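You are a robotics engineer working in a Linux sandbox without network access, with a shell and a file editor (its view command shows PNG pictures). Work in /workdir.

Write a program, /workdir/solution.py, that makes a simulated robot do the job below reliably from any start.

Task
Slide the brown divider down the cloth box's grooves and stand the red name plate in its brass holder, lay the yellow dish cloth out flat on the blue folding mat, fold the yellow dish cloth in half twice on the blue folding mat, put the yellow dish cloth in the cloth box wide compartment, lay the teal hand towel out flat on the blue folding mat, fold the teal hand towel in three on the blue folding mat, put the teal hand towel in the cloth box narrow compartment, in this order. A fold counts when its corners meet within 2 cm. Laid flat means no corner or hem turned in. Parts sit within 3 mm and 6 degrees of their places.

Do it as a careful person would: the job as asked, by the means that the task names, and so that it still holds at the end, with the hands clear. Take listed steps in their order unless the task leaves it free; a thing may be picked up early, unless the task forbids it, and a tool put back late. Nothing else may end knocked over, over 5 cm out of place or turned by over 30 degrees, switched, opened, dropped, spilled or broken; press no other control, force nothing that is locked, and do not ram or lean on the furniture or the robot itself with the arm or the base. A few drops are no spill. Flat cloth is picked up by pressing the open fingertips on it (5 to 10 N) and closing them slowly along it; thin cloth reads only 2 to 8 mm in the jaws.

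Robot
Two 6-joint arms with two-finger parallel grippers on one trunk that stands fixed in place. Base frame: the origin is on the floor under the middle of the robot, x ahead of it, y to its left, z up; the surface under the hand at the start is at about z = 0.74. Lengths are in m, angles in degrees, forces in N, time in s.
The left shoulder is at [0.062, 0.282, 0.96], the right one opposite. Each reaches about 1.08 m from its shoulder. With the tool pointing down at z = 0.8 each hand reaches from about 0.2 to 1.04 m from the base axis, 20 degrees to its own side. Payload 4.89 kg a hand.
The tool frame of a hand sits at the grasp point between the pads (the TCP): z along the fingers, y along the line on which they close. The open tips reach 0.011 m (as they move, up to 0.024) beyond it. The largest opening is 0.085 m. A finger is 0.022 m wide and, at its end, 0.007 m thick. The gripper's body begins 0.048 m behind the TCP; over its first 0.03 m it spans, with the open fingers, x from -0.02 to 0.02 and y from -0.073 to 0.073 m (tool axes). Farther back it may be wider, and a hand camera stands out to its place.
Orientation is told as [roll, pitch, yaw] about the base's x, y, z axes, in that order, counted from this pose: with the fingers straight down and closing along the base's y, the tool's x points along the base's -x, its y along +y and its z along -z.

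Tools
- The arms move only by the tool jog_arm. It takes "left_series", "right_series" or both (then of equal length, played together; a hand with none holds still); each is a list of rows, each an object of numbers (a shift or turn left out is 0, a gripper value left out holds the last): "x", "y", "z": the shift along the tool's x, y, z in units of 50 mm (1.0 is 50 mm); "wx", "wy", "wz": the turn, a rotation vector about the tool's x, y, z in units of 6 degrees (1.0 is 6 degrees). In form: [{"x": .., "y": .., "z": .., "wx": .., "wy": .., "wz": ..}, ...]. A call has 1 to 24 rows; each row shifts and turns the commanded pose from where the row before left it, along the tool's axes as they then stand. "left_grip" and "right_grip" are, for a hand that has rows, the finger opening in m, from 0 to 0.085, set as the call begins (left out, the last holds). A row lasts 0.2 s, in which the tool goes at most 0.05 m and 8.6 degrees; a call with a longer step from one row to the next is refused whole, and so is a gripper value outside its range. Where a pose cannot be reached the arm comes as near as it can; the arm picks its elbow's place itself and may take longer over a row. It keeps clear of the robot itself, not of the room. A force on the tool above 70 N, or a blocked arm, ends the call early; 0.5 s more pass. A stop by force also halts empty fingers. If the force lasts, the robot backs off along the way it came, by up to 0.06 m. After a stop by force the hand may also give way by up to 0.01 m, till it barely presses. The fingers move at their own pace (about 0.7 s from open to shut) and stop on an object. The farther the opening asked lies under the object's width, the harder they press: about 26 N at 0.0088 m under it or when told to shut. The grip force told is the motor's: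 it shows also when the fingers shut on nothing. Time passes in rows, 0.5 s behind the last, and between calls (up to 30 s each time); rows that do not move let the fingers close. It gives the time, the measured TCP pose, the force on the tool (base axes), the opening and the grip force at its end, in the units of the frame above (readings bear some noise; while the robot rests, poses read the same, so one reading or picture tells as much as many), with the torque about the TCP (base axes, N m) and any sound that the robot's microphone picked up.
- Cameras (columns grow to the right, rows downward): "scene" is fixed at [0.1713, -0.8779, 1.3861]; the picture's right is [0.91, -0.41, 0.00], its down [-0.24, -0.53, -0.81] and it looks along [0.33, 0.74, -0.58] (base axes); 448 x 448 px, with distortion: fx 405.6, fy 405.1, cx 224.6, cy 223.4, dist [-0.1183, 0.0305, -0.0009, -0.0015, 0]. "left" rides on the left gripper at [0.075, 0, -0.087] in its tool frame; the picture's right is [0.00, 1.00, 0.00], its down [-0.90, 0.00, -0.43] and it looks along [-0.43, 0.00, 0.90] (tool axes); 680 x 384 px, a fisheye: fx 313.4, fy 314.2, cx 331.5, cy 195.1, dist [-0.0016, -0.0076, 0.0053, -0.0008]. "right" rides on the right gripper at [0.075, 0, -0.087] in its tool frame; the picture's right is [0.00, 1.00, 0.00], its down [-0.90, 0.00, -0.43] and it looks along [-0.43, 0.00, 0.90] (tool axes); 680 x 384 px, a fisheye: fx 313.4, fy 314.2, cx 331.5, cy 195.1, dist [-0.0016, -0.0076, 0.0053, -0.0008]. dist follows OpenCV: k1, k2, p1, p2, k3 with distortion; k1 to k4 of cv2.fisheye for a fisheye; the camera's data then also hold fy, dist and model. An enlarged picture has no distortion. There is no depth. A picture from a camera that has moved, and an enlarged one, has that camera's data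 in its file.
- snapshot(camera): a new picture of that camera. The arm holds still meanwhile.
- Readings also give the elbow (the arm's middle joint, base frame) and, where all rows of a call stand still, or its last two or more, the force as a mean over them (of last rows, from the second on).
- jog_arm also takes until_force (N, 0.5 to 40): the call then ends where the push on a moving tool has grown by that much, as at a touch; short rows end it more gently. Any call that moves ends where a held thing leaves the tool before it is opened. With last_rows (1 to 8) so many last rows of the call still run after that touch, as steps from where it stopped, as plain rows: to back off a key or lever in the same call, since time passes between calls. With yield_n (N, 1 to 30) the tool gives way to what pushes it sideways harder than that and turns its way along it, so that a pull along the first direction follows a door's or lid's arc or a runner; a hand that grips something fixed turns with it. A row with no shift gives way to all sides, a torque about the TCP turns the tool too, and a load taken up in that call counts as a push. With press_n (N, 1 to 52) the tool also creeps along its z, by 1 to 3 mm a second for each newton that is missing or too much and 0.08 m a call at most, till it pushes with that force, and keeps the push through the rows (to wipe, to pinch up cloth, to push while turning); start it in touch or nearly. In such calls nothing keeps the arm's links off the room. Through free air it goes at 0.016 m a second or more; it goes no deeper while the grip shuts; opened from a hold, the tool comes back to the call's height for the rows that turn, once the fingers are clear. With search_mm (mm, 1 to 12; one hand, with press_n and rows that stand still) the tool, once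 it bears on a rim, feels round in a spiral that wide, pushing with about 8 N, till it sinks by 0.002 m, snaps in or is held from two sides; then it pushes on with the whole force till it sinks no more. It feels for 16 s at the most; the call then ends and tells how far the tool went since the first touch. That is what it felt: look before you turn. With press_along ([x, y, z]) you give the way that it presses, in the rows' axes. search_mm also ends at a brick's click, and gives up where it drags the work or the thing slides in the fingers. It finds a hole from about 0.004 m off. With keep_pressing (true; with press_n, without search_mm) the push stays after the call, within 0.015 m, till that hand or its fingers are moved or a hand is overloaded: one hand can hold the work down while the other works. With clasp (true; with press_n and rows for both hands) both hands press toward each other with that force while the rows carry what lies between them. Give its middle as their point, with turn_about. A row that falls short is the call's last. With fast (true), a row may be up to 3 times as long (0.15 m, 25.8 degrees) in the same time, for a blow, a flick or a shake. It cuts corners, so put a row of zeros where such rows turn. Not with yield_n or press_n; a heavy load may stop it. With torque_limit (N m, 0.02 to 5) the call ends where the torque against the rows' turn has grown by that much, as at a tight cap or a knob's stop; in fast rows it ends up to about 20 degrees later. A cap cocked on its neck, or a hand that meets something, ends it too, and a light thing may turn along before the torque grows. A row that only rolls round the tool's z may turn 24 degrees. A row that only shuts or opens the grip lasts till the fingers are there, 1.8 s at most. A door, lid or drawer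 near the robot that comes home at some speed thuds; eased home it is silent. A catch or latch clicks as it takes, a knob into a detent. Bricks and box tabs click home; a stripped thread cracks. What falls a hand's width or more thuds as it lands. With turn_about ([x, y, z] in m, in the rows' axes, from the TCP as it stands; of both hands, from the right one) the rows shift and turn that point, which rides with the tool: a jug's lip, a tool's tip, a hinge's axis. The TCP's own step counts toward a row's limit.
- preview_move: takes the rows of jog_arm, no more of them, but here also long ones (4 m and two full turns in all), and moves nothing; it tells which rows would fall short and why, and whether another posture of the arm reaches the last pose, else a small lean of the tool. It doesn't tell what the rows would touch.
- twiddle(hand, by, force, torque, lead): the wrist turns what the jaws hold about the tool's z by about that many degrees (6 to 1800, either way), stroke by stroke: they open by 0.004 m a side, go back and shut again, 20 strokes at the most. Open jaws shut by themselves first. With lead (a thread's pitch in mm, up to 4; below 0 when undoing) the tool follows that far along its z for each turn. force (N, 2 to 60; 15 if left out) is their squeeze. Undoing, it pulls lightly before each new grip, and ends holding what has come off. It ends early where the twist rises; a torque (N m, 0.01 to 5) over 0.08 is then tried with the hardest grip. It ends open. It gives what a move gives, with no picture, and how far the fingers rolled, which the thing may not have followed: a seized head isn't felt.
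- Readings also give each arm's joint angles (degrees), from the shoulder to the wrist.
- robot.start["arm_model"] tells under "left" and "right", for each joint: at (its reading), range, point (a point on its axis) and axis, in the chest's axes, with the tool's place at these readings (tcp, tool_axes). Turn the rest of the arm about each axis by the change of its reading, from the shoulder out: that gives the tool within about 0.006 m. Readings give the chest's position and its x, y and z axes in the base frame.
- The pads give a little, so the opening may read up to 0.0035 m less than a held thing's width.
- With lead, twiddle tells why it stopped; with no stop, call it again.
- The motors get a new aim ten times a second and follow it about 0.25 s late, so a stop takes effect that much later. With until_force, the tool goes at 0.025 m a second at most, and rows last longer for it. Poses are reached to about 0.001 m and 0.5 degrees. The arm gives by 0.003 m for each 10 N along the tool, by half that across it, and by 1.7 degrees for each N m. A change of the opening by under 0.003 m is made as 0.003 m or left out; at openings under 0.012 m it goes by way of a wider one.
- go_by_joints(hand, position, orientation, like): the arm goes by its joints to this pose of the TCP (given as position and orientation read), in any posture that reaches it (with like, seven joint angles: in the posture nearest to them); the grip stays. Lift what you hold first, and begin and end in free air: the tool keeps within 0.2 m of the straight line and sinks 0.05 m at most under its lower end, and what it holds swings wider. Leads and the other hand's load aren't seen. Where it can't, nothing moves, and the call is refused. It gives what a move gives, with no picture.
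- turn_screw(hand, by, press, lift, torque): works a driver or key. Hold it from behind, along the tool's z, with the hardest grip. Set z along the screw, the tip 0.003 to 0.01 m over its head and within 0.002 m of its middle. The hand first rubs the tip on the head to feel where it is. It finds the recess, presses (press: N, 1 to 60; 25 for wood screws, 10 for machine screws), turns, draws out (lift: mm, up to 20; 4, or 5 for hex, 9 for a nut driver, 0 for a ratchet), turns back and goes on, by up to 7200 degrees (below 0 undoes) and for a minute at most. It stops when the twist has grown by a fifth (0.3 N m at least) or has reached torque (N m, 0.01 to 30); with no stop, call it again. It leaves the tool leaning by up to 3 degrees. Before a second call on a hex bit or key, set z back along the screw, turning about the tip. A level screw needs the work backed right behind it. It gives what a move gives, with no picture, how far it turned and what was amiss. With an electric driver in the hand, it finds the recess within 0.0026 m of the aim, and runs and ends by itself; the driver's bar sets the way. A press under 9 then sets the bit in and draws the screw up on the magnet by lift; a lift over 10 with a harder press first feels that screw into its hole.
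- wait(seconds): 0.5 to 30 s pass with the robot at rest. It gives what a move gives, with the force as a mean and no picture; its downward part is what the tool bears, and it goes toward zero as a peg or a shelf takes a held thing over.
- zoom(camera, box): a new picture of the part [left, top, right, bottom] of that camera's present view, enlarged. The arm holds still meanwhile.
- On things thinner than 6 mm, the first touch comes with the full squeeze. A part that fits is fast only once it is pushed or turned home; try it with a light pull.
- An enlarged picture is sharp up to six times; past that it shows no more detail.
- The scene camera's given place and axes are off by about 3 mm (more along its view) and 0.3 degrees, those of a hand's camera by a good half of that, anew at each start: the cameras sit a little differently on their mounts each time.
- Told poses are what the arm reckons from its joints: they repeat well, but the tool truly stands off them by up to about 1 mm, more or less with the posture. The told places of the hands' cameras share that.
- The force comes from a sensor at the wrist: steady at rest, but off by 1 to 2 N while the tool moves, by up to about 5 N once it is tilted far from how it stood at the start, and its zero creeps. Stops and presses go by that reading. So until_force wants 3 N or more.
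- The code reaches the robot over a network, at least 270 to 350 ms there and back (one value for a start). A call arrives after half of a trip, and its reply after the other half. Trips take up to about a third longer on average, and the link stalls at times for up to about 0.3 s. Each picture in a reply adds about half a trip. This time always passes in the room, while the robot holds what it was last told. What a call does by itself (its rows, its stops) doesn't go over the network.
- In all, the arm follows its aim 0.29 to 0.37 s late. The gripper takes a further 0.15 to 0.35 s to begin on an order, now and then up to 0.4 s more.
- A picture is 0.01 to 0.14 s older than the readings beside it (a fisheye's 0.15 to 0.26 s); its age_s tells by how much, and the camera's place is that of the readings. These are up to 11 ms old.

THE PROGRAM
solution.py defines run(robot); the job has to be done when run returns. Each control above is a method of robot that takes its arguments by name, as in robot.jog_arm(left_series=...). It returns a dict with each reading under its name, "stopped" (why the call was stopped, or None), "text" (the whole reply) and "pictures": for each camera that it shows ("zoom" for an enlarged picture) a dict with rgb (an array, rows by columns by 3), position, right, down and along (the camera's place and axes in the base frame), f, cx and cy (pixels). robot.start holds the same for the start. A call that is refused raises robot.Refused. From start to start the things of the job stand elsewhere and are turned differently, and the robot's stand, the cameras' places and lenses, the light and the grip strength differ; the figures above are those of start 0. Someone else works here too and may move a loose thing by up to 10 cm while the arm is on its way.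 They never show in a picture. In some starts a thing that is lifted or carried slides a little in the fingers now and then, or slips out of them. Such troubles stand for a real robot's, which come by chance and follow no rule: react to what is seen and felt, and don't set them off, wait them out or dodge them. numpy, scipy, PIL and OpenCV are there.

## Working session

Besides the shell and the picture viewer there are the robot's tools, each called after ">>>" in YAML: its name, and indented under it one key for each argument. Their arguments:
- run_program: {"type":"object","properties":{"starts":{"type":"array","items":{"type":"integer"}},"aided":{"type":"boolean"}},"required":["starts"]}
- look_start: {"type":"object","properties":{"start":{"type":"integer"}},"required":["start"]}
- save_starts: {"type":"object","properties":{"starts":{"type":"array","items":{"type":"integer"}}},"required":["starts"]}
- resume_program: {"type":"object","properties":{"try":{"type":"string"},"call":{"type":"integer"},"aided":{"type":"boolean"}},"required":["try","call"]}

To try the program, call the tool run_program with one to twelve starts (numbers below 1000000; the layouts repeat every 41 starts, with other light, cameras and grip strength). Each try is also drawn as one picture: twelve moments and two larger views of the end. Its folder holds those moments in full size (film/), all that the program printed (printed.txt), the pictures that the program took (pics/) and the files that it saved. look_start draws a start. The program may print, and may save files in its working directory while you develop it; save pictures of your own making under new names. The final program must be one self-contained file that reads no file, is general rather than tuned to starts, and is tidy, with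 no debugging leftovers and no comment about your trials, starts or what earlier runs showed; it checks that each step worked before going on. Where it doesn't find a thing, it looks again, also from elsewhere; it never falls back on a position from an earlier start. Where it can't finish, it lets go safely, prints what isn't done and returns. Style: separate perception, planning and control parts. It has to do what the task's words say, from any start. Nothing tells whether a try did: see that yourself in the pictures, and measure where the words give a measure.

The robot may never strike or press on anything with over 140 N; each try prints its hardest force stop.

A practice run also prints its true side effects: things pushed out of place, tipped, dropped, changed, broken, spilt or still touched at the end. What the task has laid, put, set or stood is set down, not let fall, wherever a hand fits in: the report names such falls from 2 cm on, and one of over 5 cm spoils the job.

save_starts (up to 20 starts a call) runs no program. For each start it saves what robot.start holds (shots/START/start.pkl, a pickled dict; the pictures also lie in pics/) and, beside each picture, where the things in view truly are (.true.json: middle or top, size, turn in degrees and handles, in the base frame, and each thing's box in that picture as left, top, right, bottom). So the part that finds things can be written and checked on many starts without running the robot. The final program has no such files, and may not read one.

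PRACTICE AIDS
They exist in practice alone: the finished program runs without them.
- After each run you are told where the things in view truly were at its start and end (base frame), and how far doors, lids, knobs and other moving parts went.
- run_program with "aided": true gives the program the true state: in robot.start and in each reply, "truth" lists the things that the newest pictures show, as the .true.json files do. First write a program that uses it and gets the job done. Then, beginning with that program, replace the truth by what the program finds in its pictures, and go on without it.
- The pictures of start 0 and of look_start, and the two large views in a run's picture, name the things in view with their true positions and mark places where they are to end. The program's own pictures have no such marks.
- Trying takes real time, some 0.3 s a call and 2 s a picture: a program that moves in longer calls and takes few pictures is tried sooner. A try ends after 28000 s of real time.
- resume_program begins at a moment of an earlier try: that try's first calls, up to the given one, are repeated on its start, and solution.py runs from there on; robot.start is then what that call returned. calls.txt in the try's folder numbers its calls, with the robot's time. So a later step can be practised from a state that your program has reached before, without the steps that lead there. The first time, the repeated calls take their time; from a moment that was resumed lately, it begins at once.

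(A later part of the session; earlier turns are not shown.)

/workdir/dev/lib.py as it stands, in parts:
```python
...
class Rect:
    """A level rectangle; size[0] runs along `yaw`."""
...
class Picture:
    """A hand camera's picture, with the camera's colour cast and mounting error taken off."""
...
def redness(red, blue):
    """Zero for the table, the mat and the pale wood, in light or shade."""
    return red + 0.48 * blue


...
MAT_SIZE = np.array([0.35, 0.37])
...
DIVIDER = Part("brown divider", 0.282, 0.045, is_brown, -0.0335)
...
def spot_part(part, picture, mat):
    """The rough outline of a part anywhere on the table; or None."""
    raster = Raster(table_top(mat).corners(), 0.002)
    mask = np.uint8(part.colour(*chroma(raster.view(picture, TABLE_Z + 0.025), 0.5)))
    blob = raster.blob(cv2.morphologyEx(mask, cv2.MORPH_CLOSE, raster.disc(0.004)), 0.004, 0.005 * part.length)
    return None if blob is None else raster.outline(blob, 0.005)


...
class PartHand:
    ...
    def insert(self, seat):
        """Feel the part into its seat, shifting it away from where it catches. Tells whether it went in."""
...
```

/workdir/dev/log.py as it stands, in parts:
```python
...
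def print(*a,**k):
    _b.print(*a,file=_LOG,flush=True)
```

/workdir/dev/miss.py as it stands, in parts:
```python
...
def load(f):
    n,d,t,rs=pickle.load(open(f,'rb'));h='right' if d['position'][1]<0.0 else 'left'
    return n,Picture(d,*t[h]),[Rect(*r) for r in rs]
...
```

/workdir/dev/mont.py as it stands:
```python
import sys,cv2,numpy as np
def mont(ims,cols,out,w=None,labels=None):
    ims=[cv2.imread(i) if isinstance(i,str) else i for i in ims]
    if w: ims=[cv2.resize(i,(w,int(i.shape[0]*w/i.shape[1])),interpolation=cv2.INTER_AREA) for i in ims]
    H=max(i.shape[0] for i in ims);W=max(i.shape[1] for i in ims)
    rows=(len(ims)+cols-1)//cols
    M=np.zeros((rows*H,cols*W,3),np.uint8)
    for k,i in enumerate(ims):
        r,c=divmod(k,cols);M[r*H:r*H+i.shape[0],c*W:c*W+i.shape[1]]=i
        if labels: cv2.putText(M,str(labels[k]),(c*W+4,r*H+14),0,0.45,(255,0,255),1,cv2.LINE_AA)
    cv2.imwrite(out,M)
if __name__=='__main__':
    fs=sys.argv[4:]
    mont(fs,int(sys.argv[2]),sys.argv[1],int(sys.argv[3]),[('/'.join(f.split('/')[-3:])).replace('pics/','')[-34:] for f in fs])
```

```bash
cd /workdir && for f in build.sh b.sh log.py hook.py rec.py common.py t18.py t20.py see.sh ed.py jl.py looks2.py keys.py; do echo "### $f"; cat dev/$f; done
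```

```text
### build.sh
#!/bin/bash
# usage: build.sh [dev tails...]  -> solution.py ; also dev/lib.py
cd /workdir
cat src/*.py > dev/lib.py
if [ $# -eq 0 ]; then cp dev/lib.py solution.py; else cat dev/lib.py dev/log.py "$@" > solution.py; fi
python3 -m py_compile solution.py && echo built; date
### b.sh
#!/bin/bash
cd /workdir; dev/build.sh dev/hook.py dev/rec.py dev/common.py "$@"
### log.py
import builtins as _b
_LOG=open('log.txt','w')
def print(*a,**k):
    _b.print(*a,file=_LOG,flush=True)
### hook.py

import pickle, time, traceback
def truth(rig,name):
    for t in rig.readings.get('truth',[]) or []:
        if t['name'].startswith(name): return t
def tc(rig,name):
    t=truth(rig,name)
    return t and (t['own_corners'],t['lies_open'],t['top_z'])
def guarded(f):
    def run(robot):
        try: f(robot)
        except Exception:
            print(traceback.format_exc());_b.print(traceback.format_exc()[-90:])
    return run
NCALL=[0]
_oc=Rig._call
def _lc(self,control,**a):
    t=time.time();r=_oc(self,control,**a);NCALL[0]+=1
    if control=='jog_arm':
        hs=[h for h in HANDS if h+'_series' in a]
        print('  #%d jog %d rows real %.1f clock %.1f'%(NCALL[0],len(a[hs[0]+'_series']),time.time()-t,r['clock']),{k:v for k,v in a.items() if 'series' not in k},*[(h[0],self.pose(h).tip.round(4).tolist(),round(float(self.pose(h).yaw),1),self.pose(h).lean.round(1).tolist(),r[h+'_ft_force'],r[h+'_opening'],r[h+'_grasp_force'],round(float(r[h+'_ft_torque'][0]),3)) for h in hs],('TOUCH '+r['stopped'][11:32] if 'as much as' in (r['stopped'] or '') else (r['stopped'] or '')[:200]),[l[:260] for l in r['text'].split('\n') if not l.startswith(('left_','right_','chest','clock','left joints','right joints')) and not (r['stopped'] and r['stopped'][:25] in l)] or '')
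    return r
Rig._call=_lc

def side(rig,point,half=0.07):
    if 'scene' not in rig.lens: rig.lens['scene']=rig._call('snapshot',camera='scene')['pictures']['scene']
    d=rig.lens['scene']
    A=np.array([d['right'],d['down'],d['along']]);s=A@(np.array(point)-d['position'])
    u=s[:2]/s[2];r2=u@u;u=u*(1+d['dist'][0]*r2+d['dist'][1]*r2*r2)
    c=np.array([d['cx'],d['cy']])+d['f']*u;w=max(20,d['f']*half/s[2])
    box=[int(np.clip(v,0,448)) for v in (*(c-w),*(c+w))]
    try: keep(rig._call('zoom',camera='scene',box=box)['pictures']['zoom'])
    except Exception as e: print('side',e)
def keep(d):
    im=np.asarray(d['rgb']).astype(np.float32);im=np.clip(im*(215/np.percentile(im,99)),0,255).astype(np.uint8)
    cv2.imwrite('shot%03d.jpg'%NCALL[0],im[:,:,::-1])
### rec.py
# records every cloth look (with truth when aided) and the pinches that follow it
REC={'n':0,'last':None}
def _dump():
    r=REC['last'];pickle.dump(r,open('look_%02d.pkl'%r['n'],'wb'))
_mc=measure_cloth
def measure_cloth(cloth,pictures,region,z):
    sh=_mc(cloth,pictures,region,z)
    rig=REC['rig']
    pics=[{**p.data,'rgb':cv2.imencode('.jpg',np.asarray(p.data['rgb']),[1,98,cv2.IMWRITE_JPEG_SAMPLING_FACTOR,cv2.IMWRITE_JPEG_SAMPLING_FACTOR_444])[1].tobytes()} for p in pictures]
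    cast=-np.log(pictures[0].rgb[0,0]/(np.asarray(pictures[0].data['rgb'])[0,0]+2.0))[[0,2]]
    REC['last']=dict(n=REC['n'],pics=pics,cast=cast,frame=region,cloth=cloth.name,truth=truth(rig,cloth.name),call=NCALL[0],z=z,pinches=[],note='')
    REC['n']+=1;_dump()
    if sh is not None:
        s=Sheet(sh.outline)
        print('LOOK',REC['n']-1,cloth.name[0],'call',NCALL[0],'area %.3f'%(sh.area/cloth.side**2),'len',(s.lengths*1000).round(),'cd',(s.corner_dents*1000).round(),'sd',(s.side_dents*1000).round(),tc(rig,cloth.name))
    return sh
def _wrap(name):
    f=getattr(ClothJob,name)
    def g(self,pinches,*a,**k):
        REC['last']['pinches']+=[(p.point,left_of(p.across)) for p in pinches];_dump()
        r=f(self,pinches,*a,**k)
        REC['last']['note']+=name[0]+('' if r else '!FAIL');_dump();print('ACT',name,len(pinches),r)
        return r
    setattr(ClothJob,name,g)
for _n in ('handle','spread'): _wrap(_n)
_ri=Rig.__init__
def _ri2(self,robot):
    _ri(self,robot);REC['rig']=self
Rig.__init__=_ri2
### common.py
def setup(robot):
    rig=Rig(robot)
    rig.move({h:Pose(np.array([0.55,0.17*SIDE[h]-0.05,1.12]),0.0,np.array([3.0,0])) for h in HANDS})
    pics={h:rig.snapshot(h) for h in HANDS}
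    mat=find_mat(pics.values());print(mat,truth(rig,'blue'))
    for h in HANDS: rig.cast[h]=colour_cast(pics[h],mat)
    box=Rect(mat.world([0.0075,-0.35]),np.array([.312,.296]),0.0)
    rig.obstacles=[Obstacle(Rect(box.world(c),np.array(z),0.0),t) for c,z,t in (((0,.145),(.312,.006),.776),((0,-.145),(.312,.006),.776),((.153,0),(.006,.296),.776),((-.153,0),(.006,.296),.776),((-.0335,0),(.006,.28),.791),((.1635,0),(.006,.06),.816))]
    rig.obstacles+=[Obstacle(Rect(mat.world([0.3,0.835]),np.array([.8,.6]),0.0),2.0),Obstacle(Rect(mat.world([0.6,0]),np.array([.4,3]),0.0),2.0)]
    rig.parking={h:parking_pose(h,mat) for h in HANDS}
    return rig,mat,box
def begin(rig,mat,cloth):
    J=ClothJob(rig,mat,cloth)
    rig.travel({'left':Pose(np.array([0.55,0.12,1.12]),0.0,np.array([3.0,0]))})
    rough=spot_cloth(cloth,rig.snapshot('left'),mat)
    J.look(Rect.around(rough).corners(0.02)-[0,0.05])
    return J
def note(t):
    REC['last']['note']+=t+' ';print('NOTE',t);_dump()
def resume_setup(robot,mx,my):
    rig=Rig(robot)
    mat=Rect(np.array([mx,my]),np.array([.35,.37]),0.0)
    box=Rect(mat.world([0.0075,-0.35]),np.array([.312,.296]),0.0)
    rig.obstacles=[Obstacle(Rect(box.world(c),np.array(z),0.0),t) for c,z,t in (((0,.145),(.312,.006),.776),((0,-.145),(.312,.006),.776),((.153,0),(.006,.296),.776),((-.153,0),(.006,.296),.776),((-.0335,0),(.006,.28),.791),((.1635,0),(.006,.06),.816))]
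    rig.parking={h:parking_pose(h,mat) for h in HANDS}
    for h in HANDS: rig.cast[h]=colour_cast(rig.snapshot(h),mat)
    return rig,mat,box
def tipshot(rig,h,r=0.045):
    t=rig.pose(h).tip
    keep(rig.close_up(h,t+r*np.array([[1,1,0],[1,-1,0],[-1,1,0],[-1,-1,0],[0,0,1]])).data)
### t18.py
def _logged(n):
    f=globals()[n]
    def g(*a,**k):
        r=f(*a,**k);s=r
        if isinstance(r,Rect): s=(r.centre.round(4),round(r.yaw,2))
        elif isinstance(r,Frame): s=(r.centre.round(4),r.axes[:,2].round(2),round(bearing(r.axes[:,1]),1),{k:v for k,v in (truth(REC['rig'],a[0].name) or {}).items() if k in('centre','yaw','tilt')})
        elif isinstance(r,Leg): s=(r.grasp.hand,r.grasp.width,r.grasp.tip.round(3),round(r.grasp.lean(r.start)),round(r.grasp.lean(r.goal)))
        elif isinstance(r,np.ndarray): s=r.mean(0).round(3)
        print('SEE',NCALL[0],n,getattr(a[0],'name','')[:5],s)
        if (r is None or r is False or r is np.False_) and n!='plan_leg':
            ps=[p for p in a if isinstance(p,Picture)] or a[1];pickle.dump((n,ps[0].data,{h:(REC['rig'].cast[h],REC['rig'].mount[h]) for h in HANDS},[(q.centre,q.size,q.yaw) for q in a if isinstance(q,Rect)],[p.data for p in ps]),open('miss%03d.pkl'%NCALL[0],'wb'))
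        return r
    globals()[n]=g
for _n in 'spot_mat spot_box measure_box box_stayed spot_part measure_part plan_leg press_home'.split(): _logged(_n)
_fi=PartHand.feel_in
def _fi2(self,aim):
    r=_fi(self,aim);print('FEEL',NCALL[0],aim.centre.round(4),r);return r
PartHand.feel_in=_fi2
### t20.py
# rigid parts with one deliberate drop each
DROP={}
_c=PartJob.carry
def _c2(self,hand,goal):
    s=DROP.pop(self.part.name,None)
    if s is None: return _c(self,hand,goal)
    lifted,over=carrying_frames(self.part,hand.held_frame(),goal,self.rig.obstacles)
    hand.carry(lifted,0.1);hand.carry(Frame(lifted.centre+s[0]*(over.centre-lifted.centre),lifted.axes).moved(turn=(0,s[1],0)));print('DROP',s);hand.let_go();self.likely=hand.held_frame().centre[:2]
    return False
PartJob.carry=_c2
@guarded
def run(robot):
    rig=Rig(robot);bench=Bench(rig);bench.survey()
    key=KEYS.get(round(robot.start['left_position'][0]*1e4),0)
    for k,part in enumerate((DIVIDER,NAME_PLATE)):
        if key<NDROP: DROP[part.name]=([0.05,0.15,0.3,0.4,0.5,0.6,0.7,0.8,0.9,0.96,0.985,1.0][(key+SEED+5*k)%12],[0,20,-20][(key+k+SEED)%3])
        try: PartJob(bench,part).fit();print('DONE',part.name);_b.print('DONE',NCALL[0])
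        except StepFailed as e: print('FAILED',e);_b.print(e)
    rig.travel({})
### see.sh
#!/bin/bash
grep -E "^(SEE|FEEL|DROP|DONE|FAILED|Trace|.*Error)|left the tool" $1/log.txt | grep -vE "spot_box +\(|measure_box +\(|spot_mat +\(|spot_part .* \[|stayed.*True" | sed -E 's/array\(//g; s/np.float64//g; s/  +/ /g; s/^SEE //; s/.*#([0-9]+) jog.*left the tool.*/\1 SLIP/; s/(\.[0-9]{4})[0-9]+/\1/g; s/[()'"'"',]//g; s/measure_part/M/; s/plan_leg/L/' | cut -c1-130
### ed.py
def sub(f,a,b,n=1):
    f='/workdir/src/'+f;s=open(f).read();assert a in s,(f,a);open(f,'w').write(s.replace(a,b) if n==0 else s.replace(a,b,n))
def cut(f,a,b,new):
    "replace from marker a up to (not including) marker b (None: to the end)"
    f='/workdir/src/'+f;s=open(f).read();i=s.index(a);j=len(s) if b is None else s.index(b,i+1);open(f,'w').write(s[:i]+new+s[j:])
### jl.py
import sys,re,numpy as np
# compact view of a log: python3 dev/jl.py log.txt first last
a,b=int(sys.argv[2]),int(sys.argv[3]);n=0
for l in open(sys.argv[1]):
    m=re.match(r'\s+#(\d+) jog (\d+) rows real \S+ clock (\S+) (\{.*?\}) (.*)',l)
    if m:
        n=int(m[1])
        if a<=n<=b:
            o=eval(m[4]);hs=re.findall(r"\('[lr]'.*?\], [-0-9.e]+, [-0-9.e]+, [-0-9.e]+\)",m[5]);s=''
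            for h in hs:
                h=eval(h);s+=' | %s %s y%d F%s o%.1f g%d T%.2f'%(h[0],' '.join('%.0f'%(v*1000) for v in h[1][:2])+' %.1f'%(h[1][2]*1000),h[2],','.join('%.0f'%v for v in h[4]),h[5]*1000,h[6],h[7])
            print('#%d r%s t%s'%(n,m[2],m[3]),' '.join('%s=%s'%(k.replace('_grip','')[:5],round(v,4) if isinstance(v,float) else v) for k,v in o.items()),s,m[5][m[5].rfind(hs[-1])+len(hs[-1]):][:300].strip())
    elif a<=n<=b: print(l.rstrip()[:220])
### looks2.py
# python3 dev/looks2.py COLS PX filter run_dirs...   filter: python expr over r (note, cloth, n, k=index within cloth)
import sys;sys.path.insert(0,'/workdir/dev')
from looks import *
from multiprocessing import Pool
def job(a): return draw(a[0],a[1],half=a[2]) if a[0] else np.zeros((a[1],a[1],3),np.uint8)
if __name__=='__main__':
    import os
    cols=int(sys.argv[1]);px=int(sys.argv[2]);fs=[];half=float(os.environ.get('HALF',0.2))
    for d in sys.argv[4:]:
        prev=''
        for f in sorted(glob.glob(d+'/look*.pkl')):
            r=pickle.load(open(f,'rb'))
            if eval(sys.argv[3],dict(note=r['note'],c=r['cloth'][0],n=r['n'],prev=prev,op=r['truth']['lies_open'] if r['truth'] else 0)): fs.append(f)
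            prev=r['note']
        while len(fs)%cols and not os.environ.get('FLOW'): fs.append(None)
    with Pool(2) as p: ims=p.map(job,[(f,px,half) for f in fs])
    mont(ims,cols,'/tmp/m.png')
### keys.py
import sys,pickle
st=[int(a) for a in sys.argv[1:]]
open('/workdir/dev/_keys.py','w').write('KEYS=%r\n'%{round(pickle.load(open(f'/workdir/shots/{s}/start.pkl','rb'))['left_position'][0]*1e4):k for k,s in enumerate(st)})
```

```bash
cd /workdir && for s in 20 17 18; do echo "== $s"; dev/see.sh runs/035_start$s; done
```

```text
== 20
23 M brown [ 0.9175 -0.1019 0.7693] [ 0.01 0.  -1. ] 108.2 {centre: [0.917 -0.104 0.768] yaw: -72.0 tilt: 0}
23 L brown left 0.006 [ 0.  0.041 -0.003] 20 20
DROP 0.4 0
44 M brown [ 0.842  -0.1418 0.7492] [-0.5  -0.87 -0.03] -29.8 {centre: [0.842 -0.144 0.747] yaw: -30.0 tilt: 95}
44 L brown None
44 L brown right 0.006 [0.  0.  0.001] 45 0
44 L brown None
44 L brown right 0.045 [ 0.008 -0.04  0. ] 2 0
65 M brown [0.6693 0.0019 0.746 ] [ 1.  -0.01 -0.06] 89.5 {centre: [0.669 0.0 0.745] yaw: -90.0 tilt: 90}
65 L brown None
65 L brown right 0.006 [0.  0.  0.001] 45 0
65 L brown left 0.045 [ 0.007 -0.08  0. ] 4 45
FEEL 83 [ 0.6441 -0.3273 0.7685] -0.2099
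FEEL 91 [ 0.6441 -0.3287 0.7685] -0.1500
FEEL 95 [ 0.6441 -0.3259 0.7685] -0.1900
FEEL 104 [ 0.6441 -0.3301 0.7685] None
118 M brown [ 0.6447 -0.3289 0.7708] [ 0.03 -0.  -1. ] -90.1 {centre: [0.644 -0.331 0.768] yaw: 90.0 tilt: 0}
122 press_home -4.2932e-06
DONE brown divider
134 M red n [ 0.9751 -0.0829 0.7834] [-0.05 -0.02 1. ] 108.6 {centre: [0.974 -0.085 0.781] yaw: -72.0 tilt: 0}
134 L red n right 0.06 [ 0.004 0.  -0.001] 20 20
DROP 0.9 20
155 M red n [ 0.8977 -0.2906 0.7439] [ 1.  -0.01 -0.02] 89.2 {centre: [0.897 -0.293 0.743] yaw: -91.0 tilt: 90}
155 L red n None
155 L red n right 0.06 [0.009 0.  0.011] 1 0
178 M red n [0.6709 0.0037 0.745 ] [-1.  -0.01 0.02] -89.7 {centre: [0.671 0.001 0.745] yaw: 90.0 tilt: 90}
178 L red n right 0.06 [0.002 0.  0.009] 44 45
FEEL 192 [ 0.8409 -0.3279 0.781 ] -0.1201
FEEL 198 [ 0.8409 -0.3265 0.781 ] -0.0300
FEEL 204 [ 0.8409 -0.3293 0.781 ] -0.0103
FEEL 210 [ 0.8409 -0.3251 0.781 ] -0.1599
FEEL 216 [ 0.8374 -0.3279 0.781 ] 0.0601
FEEL 222 [ 0.8444 -0.3279 0.781 ] 0.0597
FEEL 228 [ 0.8409 -0.3307 0.781 ] -0.0797
FEEL 234 [ 0.8409 -0.3237 0.781 ] -0.0200
252 M red n [0.7063 0.004  0.7464] [ 1.  -0.02 -0.01] -90.9 {centre: [0.706 0.002 0.745] yaw: -91.0 tilt: 90}
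252 L red n None
252 L red n right 0.06 [-0.011 0.  0.011] 0 0
274 M red n [0.6713 0.0037 0.7457] [-1.  -0.  0.01] -89.9 {centre: [0.671 0.002 0.745] yaw: 90.0 tilt: 90}
274 L red n right 0.06 [0.002 0.  0.009] 45 45
FEEL 288 [ 0.8409 -0.3262 0.781 ] -0.0801
FEEL 294 [ 0.8409 -0.3248 0.781 ] 0.0600
FEEL 303 [ 0.8409 -0.3276 0.781 ] None
317 M red n [ 0.8473 -0.3246 0.7816] [-0.07 -0.01 1. ] 90.5 {centre: [0.843 -0.327 0.781] yaw: -90.0 tilt: 4}
317 L red n right 0.006 [0.  0.  0.014] 4 0
323 box_stayed False
FEEL 336 [ 0.8496 -0.3253 0.781 ] 0.1899
FEEL 344 [ 0.8496 -0.3267 0.781 ] 0.1402
FEEL 352 [ 0.8496 -0.3239 0.781 ] -0.2299
FEEL 358 [ 0.8496 -0.3281 0.781 ] 0.0701
FEEL 364 [ 0.8461 -0.3253 0.781 ] 0.1291
FEEL 370 [ 0.8531 -0.3253 0.781 ] 0.0202
FEEL 376 [ 0.8496 -0.3225 0.781 ] -0.2095
FEEL 382 [ 0.8496 -0.3295 0.781 ] -0.1099
400 M red n [ 0.6701 -0.0011 0.7776] [0. 0. 1.] -89.9 {centre: [0.67 -0.003 0.777] yaw: -90.0 tilt: 0}
400 L red n right 0.006 [0.  0.  0.014] 0 0
FEEL 415 [ 0.8495 -0.326 0.781 ] None
429 M red n [ 0.8507 -0.3256 0.7824] [-0.03 0.  1. ] -90.0 {centre: [0.849 -0.327 0.781] yaw: -90.0 tilt: 0}
431 press_home 0.0001
DONE red name plate
== 17
23 M brown [ 0.8908 -0.2475 0.7685] [ 0.02 0.  -1. ] -90.6 {centre: [0.89 -0.248 0.768] yaw: -91.0 tilt: 0}
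23 L brown right 0.006 [ 0.  0.  -0.001] 0 0
DROP 0.7 0
44 M brown [ 0.7174 -0.4132 0.7908] [-0.01 0.14 -0.99] -90.9 {centre: [0.718 -0.413 0.788] yaw: -91.0 tilt: 8}
44 L brown right 0.006 [ 0.  -0.  -0.002] 3 5
FEEL 54 [ 0.644 -0.4798 0.7685] 0.0200
FEEL 63 [ 0.644 -0.4784 0.7685] None
77 M brown [ 0.6447 -0.4807 0.7703] [-0.02 -0.  1. ] 89.9 {centre: [0.644 -0.481 0.768] yaw: -90.0 tilt: 0}
81 press_home -0.0004
DONE brown divider
93 M red n [ 0.9506 -0.2483 0.782 ] [-0.02 -0.  1. ] 89.4 {centre: [0.95 -0.248 0.781] yaw: -91.0 tilt: 0}
93 L red n right 0.006 [ 0.  -0.  0.014] 5 5
DROP 1.0 20
116 M red n [ 0.8711 -0.4839 0.7597] [ 0.94 -0.02 -0.35] 89.4 {centre: [0.875 -0.484 0.76] yaw: -90.0 tilt: 120}
116 L red n None
116 L red n right 0.06 [0.017 0.  0.014] 11 10
139 M red n [ 0.6677 -0.1508 0.7453] [-1.  0.01 0.01] -90.7 {centre: [0.668 -0.151 0.745] yaw: 89.0 tilt: 90}
139 L red n right 0.06 [0.002 0.  0.009] 44 45
FEEL 152 [ 0.8412 -0.4801 0.781 ] 0.0599
FEEL 158 [ 0.8412 -0.4815 0.781 ] -0.0002
FEEL 164 [ 0.8412 -0.4787 0.781 ] 0.0300
FEEL 170 [ 0.8412 -0.4829 0.781 ] -0.0499
FEEL 179 [ 0.8377 -0.4801 0.781 ] None
193 M red n [ 0.8417 -0.4762 0.7885] [-0.01 -1.  0.02] 159.3 {centre: [0.84 -0.481 0.781] yaw: -90.0 tilt: 0}
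193 L red n right 0.006 [0.  0.009 0.02 ] 44 45
FEEL 207 [ 0.841 -0.4802 0.781 ] -0.4702
FEEL 215 [ 0.841 -0.4788 0.781 ] -0.3502
FEEL 223 [ 0.841 -0.4816 0.781 ] -0.2401
FEEL 231 [ 0.841 -0.4774 0.781 ] -0.2701
FEEL 239 [ 0.8375 -0.4802 0.781 ] -0.0699
FEEL 247 [ 0.8445 -0.4802 0.781 ] -0.1901
FEEL 255 [ 0.841 -0.483 0.781] -0.3001
FEEL 263 [ 0.841 -0.476 0.781] -0.1301
281 M red n [ 0.6705 -0.1583 0.7729] [ 0. 1. -0.] 25.9 {centre: [0.67 -0.158 0.772] yaw: -90.0 tilt: 90}
281 L red n right 0.006 [0.  0.009 0.02 ] 45 45
FEEL 296 [ 0.8444 -0.4807 0.781 ] None
310 M red n [ 0.8453 -0.4801 0.7811] [-0.05 0.  1. ] 89.7 {centre: [0.844 -0.48 0.781] yaw: -90.0 tilt: 0}
312 press_home -0.0003
DONE red name plate
== 18
23 M brown [ 0.8499 -0.1736 0.7688] [-0.02 0.  1. ] 86.3 {centre: [0.846 -0.174 0.768] yaw: -94.0 tilt: 0}
23 L brown right 0.006 [0.  0.  0.001] 0 0
FEEL 35 [ 0.5967 -0.4298 0.7685] -0.1499
FEEL 44 [ 0.5967 -0.4284 0.7685] None
58 M brown [ 0.5999 -0.428  0.7705] [ 0.02 -0.  -1. ] -90.2 {centre: [0.597 -0.429 0.768] yaw: -90.0 tilt: 0}
62 press_home -0.0001
DONE brown divider
74 M red n [ 0.9162 -0.1774 0.7822] [ 0.05 -0.  1. ] -93.4 {centre: [0.913 -0.178 0.781] yaw: -93.0 tilt: 4}
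74 L red n right 0.006 [0.  0.  0.014] 0 0
79 SLIP
93 M red n [ 0.8244 -0.343  0.7429] [-1.  0.01 -0.01] 89.6 {centre: [0.822 -0.343 0.743] yaw: -90.0 tilt: 90}
93 L red n None
93 L red n right 0.06 [-0.008 0.  0.011] 1 0
114 M red n [ 0.624  -0.0999 0.7459] [-1.  0.01 0.01] -90.4 {centre: [0.621 -0.1 0.745] yaw: -90.0 tilt: 90}
114 L red n right 0.06 [0.002 0.  0.009] 44 45
FEEL 127 [ 0.796 -0.4304 0.781 ] -0.0800
FEEL 133 [ 0.796 -0.429 0.781] 0.0098
FEEL 139 [ 0.796 -0.4318 0.781 ] -0.0299
FEEL 145 [ 0.796 -0.4276 0.781 ] 0.0696
FEEL 154 [ 0.7925 -0.4304 0.781 ] None
168 M red n [ 0.7976 -0.4308 0.7826] [0.03 0.  1. ] 89.7 {centre: [0.795 -0.43 0.781] yaw: 90.0 tilt: 4}
170 press_home -0.0002
DONE red name plate
```

```bash
cd /workdir && dev/see.sh runs/035_start29 | tail -6; ls runs/035_start27/*.pkl; cat > /tmp/a.py <<'E'
import sys;sys.path.insert(0,'/workdir/dev')
from lib import *
import pickle,glob
for f in sorted(glob.glob('/workdir/runs/035_start27/miss*.pkl')):
    n,d,cm,rects,ds=pickle.load(open(f,'rb'))
    if n!='spot_part': print(f,n);continue
    h='left' if d['position'][1]>0 else 'right'
    p=Picture(d,*cm[h]);mat=Rect(*rects[0])
    out=[]
    for lim in (-0.04,0.0,0.05,0.1,0.2):
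        P=replace(DIVIDER,colour=lambda r,b:(redness(r,b)>0.075)&(redness(r,b)<0.3)&(b<lim))
        r=spot_part(P,p,mat);out.append(None if r is None else (r.mean(0).round(3).tolist(),np.ptp(r,axis=0).round(3).tolist()))
    print(f[-11:],np.round(d['position'],2),out)
E
python3 /tmp/a.py
```

```text
153 L red n right 0.06 [-0.002 0.  0.002] 15 15
DROP 0.05 -20
174 M red n [ 1.0332 -0.1098 0.7519] [ 0.46 0.88 -0.1 ] -28.6 {centre: [1.032 -0.11 0.752] yaw: 151.0 tilt: 96}
174 L red n None
174 L red n None
FAILED the red name plate lies where no hand can take it
runs/035_start27/miss167.pkl
runs/035_start27/miss169.pkl
runs/035_start27/miss171.pkl
runs/035_start27/miss173.pkl
runs/035_start27/miss175.pkl
runs/035_start27/miss177.pkl
runs/035_start27/miss179.pkl
runs/035_start27/miss181.pkl
miss167.pkl [0.47 0.   1.16] [None, None, ([0.682, -0.022], [0.009, 0.249]), ([0.682, -0.001], [0.009, 0.294]), ([0.682, -0.001], [0.011, 0.297])]
miss169.pkl [0.42 0.1  1.16] [None, None, ([0.683, -0.008], [0.016, 0.294]), ([0.683, -0.013], [0.019, 0.295]), ([0.683, -0.015], [0.027, 0.297])]
miss171.pkl [ 0.42 -0.2   1.16] [None, ([0.686, 0.011], [0.008, 0.289]), ([0.686, 0.011], [0.008, 0.291]), ([0.687, 0.01], [0.01, 0.292]), ([0.687, 0.012], [0.01, 0.297])]
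miss173.pkl [ 0.42 -0.45  1.16] [None, ([0.685, -0.027], [0.019, 0.201]), ([0.685, 0.02], [0.02, 0.3]), ([0.686, 0.021], [0.021, 0.3]), ([0.686, 0.02], [0.022, 0.3])]
miss175.pkl [ 0.65 -0.3   1.16] [None, ([0.675, -0.013], [0.006, 0.23]), ([0.674, -0.01], [0.008, 0.254]), ([0.674, 0.002], [0.008, 0.279]), ([0.674, 0.012], [0.01, 0.308])]
miss177.pkl [0.65 0.02 1.16] [None, None, None, None, None]
miss179.pkl [0.4  0.3  1.16] [None, None, ([0.684, -0.024], [0.026, 0.294]), ([0.683, -0.025], [0.026, 0.293]), ([0.684, -0.025], [0.029, 0.296])]
miss181.pkl [0.28 0.02 1.16] [None, None, None, ([0.692, -0.056], [0.013, 0.191]), ([0.692, -0.003], [0.017, 0.297])]
```

```bash
cd /workdir && cat > /tmp/a.py <<'E'
import sys;sys.path.insert(0,'/workdir/dev')
from lib import *
import lib
mat=Rect(np.array([0.67,-0.05]),MAT_SIZE,0.0)
import json,glob
t=json.load(open(glob.glob('/workdir/shots/29/pics/*scene.true.json')[0]))
t=t if isinstance(t,list) else t.get('things',t)
for x in t: print({k:v for k,v in x.items() if k not in('box','own_corners')})
E
python3 /tmp/a.py | cut -c1-200; ls runs/035_start29 | head -30; cat dev/r4.py
```

```text
{'name': 'brown divider', 'centre': [0.92, -0.174, 0.768], 'size': [0.282, 0.006, 0.045], 'yaw': -92.0, 'tilt': 0, 'foot_top_z': [0.746, 0.791]}
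{'name': 'red name plate', 'centre': [0.98, -0.176, 0.781], 'size': [0.06, 0.006, 0.07], 'yaw': -92.0, 'tilt': 0, 'foot_top_z': [0.746, 0.816]}
{'name': 'yellow dish cloth', 'centre': [0.619, 0.261, 0.758], 'corners': [[0.569, 0.208, 0.751], [0.665, 0.19, 0.745], [0.707, 0.297, 0.743], [0.565, 0.354, 0.741]], 'top_z': 0.802, 'lies_open': 0.27
{'name': 'blue folding mat', 'top': [0.67, -0.08, 0.742], 'size': [0.37, 0.35], 'yaw': -90.0}
{'name': 'cloth box wide compartment', 'top': [0.737, -0.43, 0.746], 'size': [0.28, 0.179], 'yaw': -90.0}
{'name': 'teal hand towel', 'centre': [0.892, 0.209, 0.753], 'corners': [[0.789, 0.176, 0.742], [0.937, 0.086, 0.745], [0.942, 0.297, 0.741], [0.865, 0.342, 0.741]], 'top_z': 0.787, 'lies_open': 0.44}
{'name': 'cloth box narrow compartment', 'top': [0.583, -0.43, 0.746], 'size': [0.28, 0.113], 'yaw': -90.0}
{'name': 'cloth box', 'centre': [0.685, -0.43, 0.758], 'size': [0.296, 0.327, 0.036], 'yaw': -90.0, 'tilt': 0, 'foot_top_z': [0.74, 0.776]}
calls.txt
film
film.png
log.txt
pics
printed.txt
solution.py
import sys,pickle,glob,time;sys.path.insert(0,'/workdir/dev')
from lib import *
from mont import mont
ims=[]
sel=sys.argv[1:]
for f in sorted(glob.glob('runs/033_*/parts.pkl')):
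    o=pickle.load(open(f,'rb'));s=f.split('start')[1][:2]
    for k,(n,t,pics,c) in enumerate(o['sets']):
        if sel and s+'.%d'%k not in sel: continue
        part=DIVIDER if n[0]=='b' else NAME_PLATE
        ps=[Picture(d,o['cast']['right'],o['mount']['right']) for d in pics]
        t0=time.time();fr=measure_part(part,ps)
        if fr is None: print(s,k,n[0],'None')
        else:
            e=np.concatenate([Silhouette(part,p).errors(fr) for p in ps]);z=part.corners(fr)[:,2]
            print(s,k,n[0],'d',((fr.centre-t['centre'])*1000).round(1),'yaw %.1f'%wrap(bearing(fr.axes[:,1])-t['yaw'],period=180),'tilt %.1f/%d'%(np.degrees(np.arccos(fr.axes[2,2] if part.lettering else abs(fr.axes[2,2]))),t['tilt']),'z',((np.array([z.min(),z.max()])-t['foot_top_z'])*1000).round(1),'in %.2f med %.2f'%(np.mean(abs(e)<0.001),np.median(e)*1000),'%.1fs'%(time.time()-t0))
        if sel:
            for p in ps:
                im=np.clip(p.rgb*(215/np.percentile(p.rgb,99)),0,255).astype(np.uint8)[:,:,::-1].copy();v=Silhouette(part,p)
                cv2.polylines(im,[v.outline],True,(0,255,0),1)
                if fr is not None: cv2.polylines(im,[np.int32(cv2.convexHull(np.float32(p.project(part.corners(fr)))))],True,(255,255,0),1)
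                x,y,w,h=cv2.boundingRect(v.outline);y0=int(np.clip(y+h/2-150,0,380));ims.append(cv2.resize(im[y0:y0+300],(544,240),interpolation=cv2.INTER_AREA))
if ims: mont(ims,3,'/tmp/m.png')
```

```bash
cd /workdir && python3 - <<'E'
import cv2,glob,numpy as np
ims=[cv2.imread(glob.glob(f'shots/{s}/pics/*scene.png')[0]) for s in (29,0,18)]
cv2.imwrite('/tmp/m.png',np.hstack(ims))
E
```

```text
(no output)
```

View /tmp/m.png

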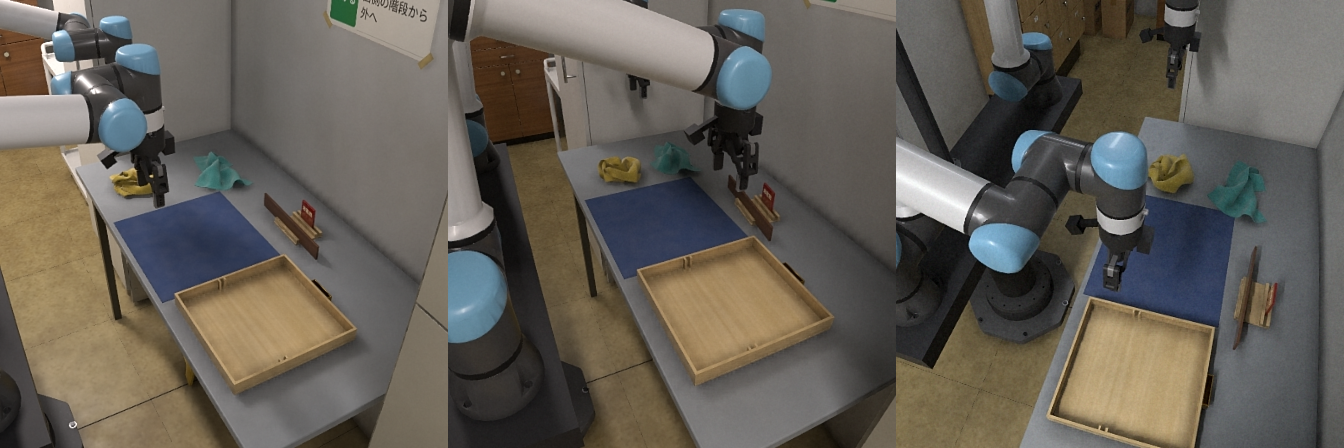

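```bash
cd /workdir && python3 - <<'E'
import cv2,glob,numpy as np,json
for s,px in ((29,[(232,130),(418,283),(300,188)]),(0,[(242,130),(442,262)]),(18,[(420,148),(430,300),(250,118)])):
    d=json.load(open(glob.glob(f'shots/{s}/pics/*scene.json')[0]))
    K=np.array([[d['f'],0,d['cx']],[0,d['fy'],d['cy']],[0,0,1]])
    u=cv2.undistortPoints(np.float64(px)[:,None],K,np.array(d['dist']))[:,0]
    r=np.c_[u,np.ones(len(u))]@np.array([d['right'],d['down'],d['along']]);p=np.array(d['position'])
    print(s,(p+r*(0.74-p[2])/r[:,2:]).round(3).tolist())
E
```

```text
29 [[1.083, 0.459, 0.74], [1.097, -0.51, 0.74], [1.081, 0.001, 0.74]]
0 [[0.871, 0.509, 0.74], [0.966, -0.429, 0.74]]
18 [[1.054, 0.474, 0.74], [1.073, -0.12, 0.74], [0.448, 0.459, 0.74]]
```

```bash
cd /workdir && cat dev/looks.py dev/big.py dev/corners.py | head -70; ls runs | tail -60 | tr '\n' ' '; FLOW=1 HALF=0.11 python3 dev/looks2.py 4 380 "c=='y' and ('stow' in note or 'dab' in note)" runs/031_start{7,0,2,4,6,8,10}
```

```text
import sys,glob,pickle;sys.path.insert(0,'/workdir/dev')
from lib import *
from mont import mont
def load_look(f):
    r=pickle.load(open(f,'rb'))
    for d in r['pics']:
        if isinstance(d['rgb'],bytes): d['rgb']=cv2.imdecode(np.frombuffer(d['rgb'],np.uint8),1)
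    r['P']=[Picture(d,r['cast']) for d in r['pics']]
    r['cl']=DISH_CLOTH if r['cloth'][0]=='y' else HAND_TOWEL
    return r
def draw(f,px=300,half=0.22,height=False,centre=None):
    r=load_look(f);z=r.get('z',MAT_Z)
    sh=measure_cloth(r['cl'],r['P'],r['frame'],z)
    c=(r['frame'].min(0)+r['frame'].max(0))/2 if centre is None else centre
    if half is None: half=np.ptp(r['frame'],axis=0).max()/2
    ra=Raster([c-half,c+half-1e-6],2*half/px/2)
    im=ra.view(r['P'][0],z)
    im=np.clip(im*(200/np.percentile(im,99)),0,255).astype(np.uint8)[:,:,::-1]
    if height and sh is not None:
        H=sh.raster.read(sh.heights,ra.xy);M=sh.raster.read(sh.mask,ra.xy)>.5
        im=np.where(M[...,None],cv2.applyColorMap(np.clip((H+0.004)/height*255,0,255).astype(np.uint8),cv2.COLORMAP_TURBO),im)
    im=cv2.resize(im,(px,px),interpolation=cv2.INTER_AREA)
    q=lambda p:tuple(int(v) for v in ((np.array(p[:2])-ra.origin)/ra.step/2)[::-1])
    if r['truth']:
        for p in r['truth']['own_corners']: cv2.circle(im,q(p),2,(0,0,255),-1)
    if sh is not None:
      for v in sh.vertices:
        cv2.circle(im,q(v.point),5,(255,255,255),1)
        if v.cornerness>0.05: cv2.putText(im,'%d'%min(9,v.cornerness*10),q(v.point-0.02*v.inward),0,0.4,(255,255,255),1)
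    for p,d in r['pinches']: cv2.line(im,q(p-0.011*d),q(p+0.011*d),(255,0,255),2)
    lab=f.split('start')[1].replace('/look','').replace('.pkl','')+(' %.2f'%r['truth']['lies_open'] if r['truth'] else '')+' c%d'%r['call']+' '+r.get('note','')
    cv2.putText(im,lab,(3,12),0,0.42,(0,255,0),1,cv2.LINE_AA)
    return im
if __name__=='__main__':
    cols=int(sys.argv[1]);px=int(sys.argv[2]);ims=[]
    for g in sys.argv[3:]:
        ims+= [draw(f,px) for f in sorted(glob.glob(g if g.endswith('pkl') else g+'/look*.pkl'))]
        if not g.endswith('pkl'):
            while len(ims)%cols: ims.append(np.zeros((px,px,3),np.uint8))
    mont(ims,cols,'/tmp/m.png')
import sys;sys.path.insert(0,'/workdir/dev')
from looks import *
import pickle
def big(f,px=420):
    r=pickle.load(open(f,'rb'))
    pics=[Picture({**p,'rgb':cv2.imdecode(np.frombuffer(p['rgb'],np.uint8),1)},r['cast']) for p in r['pics']]
    cloth=DISH_CLOTH if r['cloth'][0]=='y' else HAND_TOWEL
    sh=measure_cloth(cloth,pics,r['frame'],r['z'])
    out=[]
    for p in pics[:2]:
        im=sh.raster.view(p,r['z']);out.append(np.clip(im*(235/np.percentile(im,99.5)),0,255).astype(np.uint8)[:,:,::-1])
    out.append(cv2.applyColorMap(np.uint8(np.clip(sh.heights/0.03,0,1)*255),cv2.COLORMAP_JET))
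    s=px/max(out[0].shape)
    return [cv2.resize(np.ascontiguousarray(i),None,fx=s,fy=s) for i in out]
if __name__=='__main__':
    mont(sum([big(f,int(sys.argv[2])) for f in sys.argv[3:]],[]),int(sys.argv[1]),'/tmp/m.png')
# python3 dev/corners.py COLS PX look.pkl...  : close-ups of the four corners
import sys;sys.path.insert(0,'/workdir/dev')
from looks import *
from multiprocessing import Pool
def one(a):
    f,px=a
    r=load_look(f);sh=measure_cloth(r['cl'],r['P'],r['frame'],r['z']);sq=Sheet(sh.outline).full_square(r['cl'].side);out=[]
    for k,c in enumerate(np.array(r['truth']['own_corners'])):
        q=sq[np.linalg.norm(sq-c[:2],axis=1).argmin()];m=q+0.015*unit(sq.mean(0)-q)
        ra=Raster([m-0.03,m+0.03-1e-6],0.06/px);im=ra.view(r['P'][0],r['z']);im=np.clip(im*(220/np.percentile(im,99)),0,255).astype(np.uint8)[:,:,::-1].copy()
        Q=lambda p:tuple(int(v) for v in ((np.array(p[:2])-ra.origin)/ra.step)[::-1])
        for p in sh.outline[::2]: cv2.circle(im,Q(p),0,(255,255,255),-1)
        cv2.circle(im,Q(c),2,(0,0,255),-1);cv2.circle(im,Q(q),2,(0,255,0),-1)
        cv2.putText(im,'%s k%d z%.0f d%.0f'%(f.split('start')[1].replace('/look','').replace('.pkl',''),k,(c[2]-.743)*1e3,1e3*np.linalg.norm(sh.outline-q,axis=1).min()),(2,11),0,0.4,(0,255,0),1,cv2.LINE_AA)
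026_start17 027_start17 028_start17 029_start17 030_start0 030_start1 030_start10 030_start12 030_start15 030_start16 030_start2 030_start3 030_start5 030_start7 030_start8 030_start9 031_start0 031_start1 031_start10 031_start12 031_start15 031_start16 031_start2 031_start3 031_start5 031_start7 031_start8 031_start9 032_start18 032_start2 032_start22 032_start5 033_start17 033_start19 033_start20 033_start21 033_start23 033_start24 033_start25 033_start26 033_start27 033_start28 033_start29 033_start34 034_start19 034_start20 034_start21 034_start23 034_start24 034_start25 034_start26 034_start34 035_start17 035_start18 035_start19 035_start20 035_start21 035_start27 035_start29 035_start34 
```

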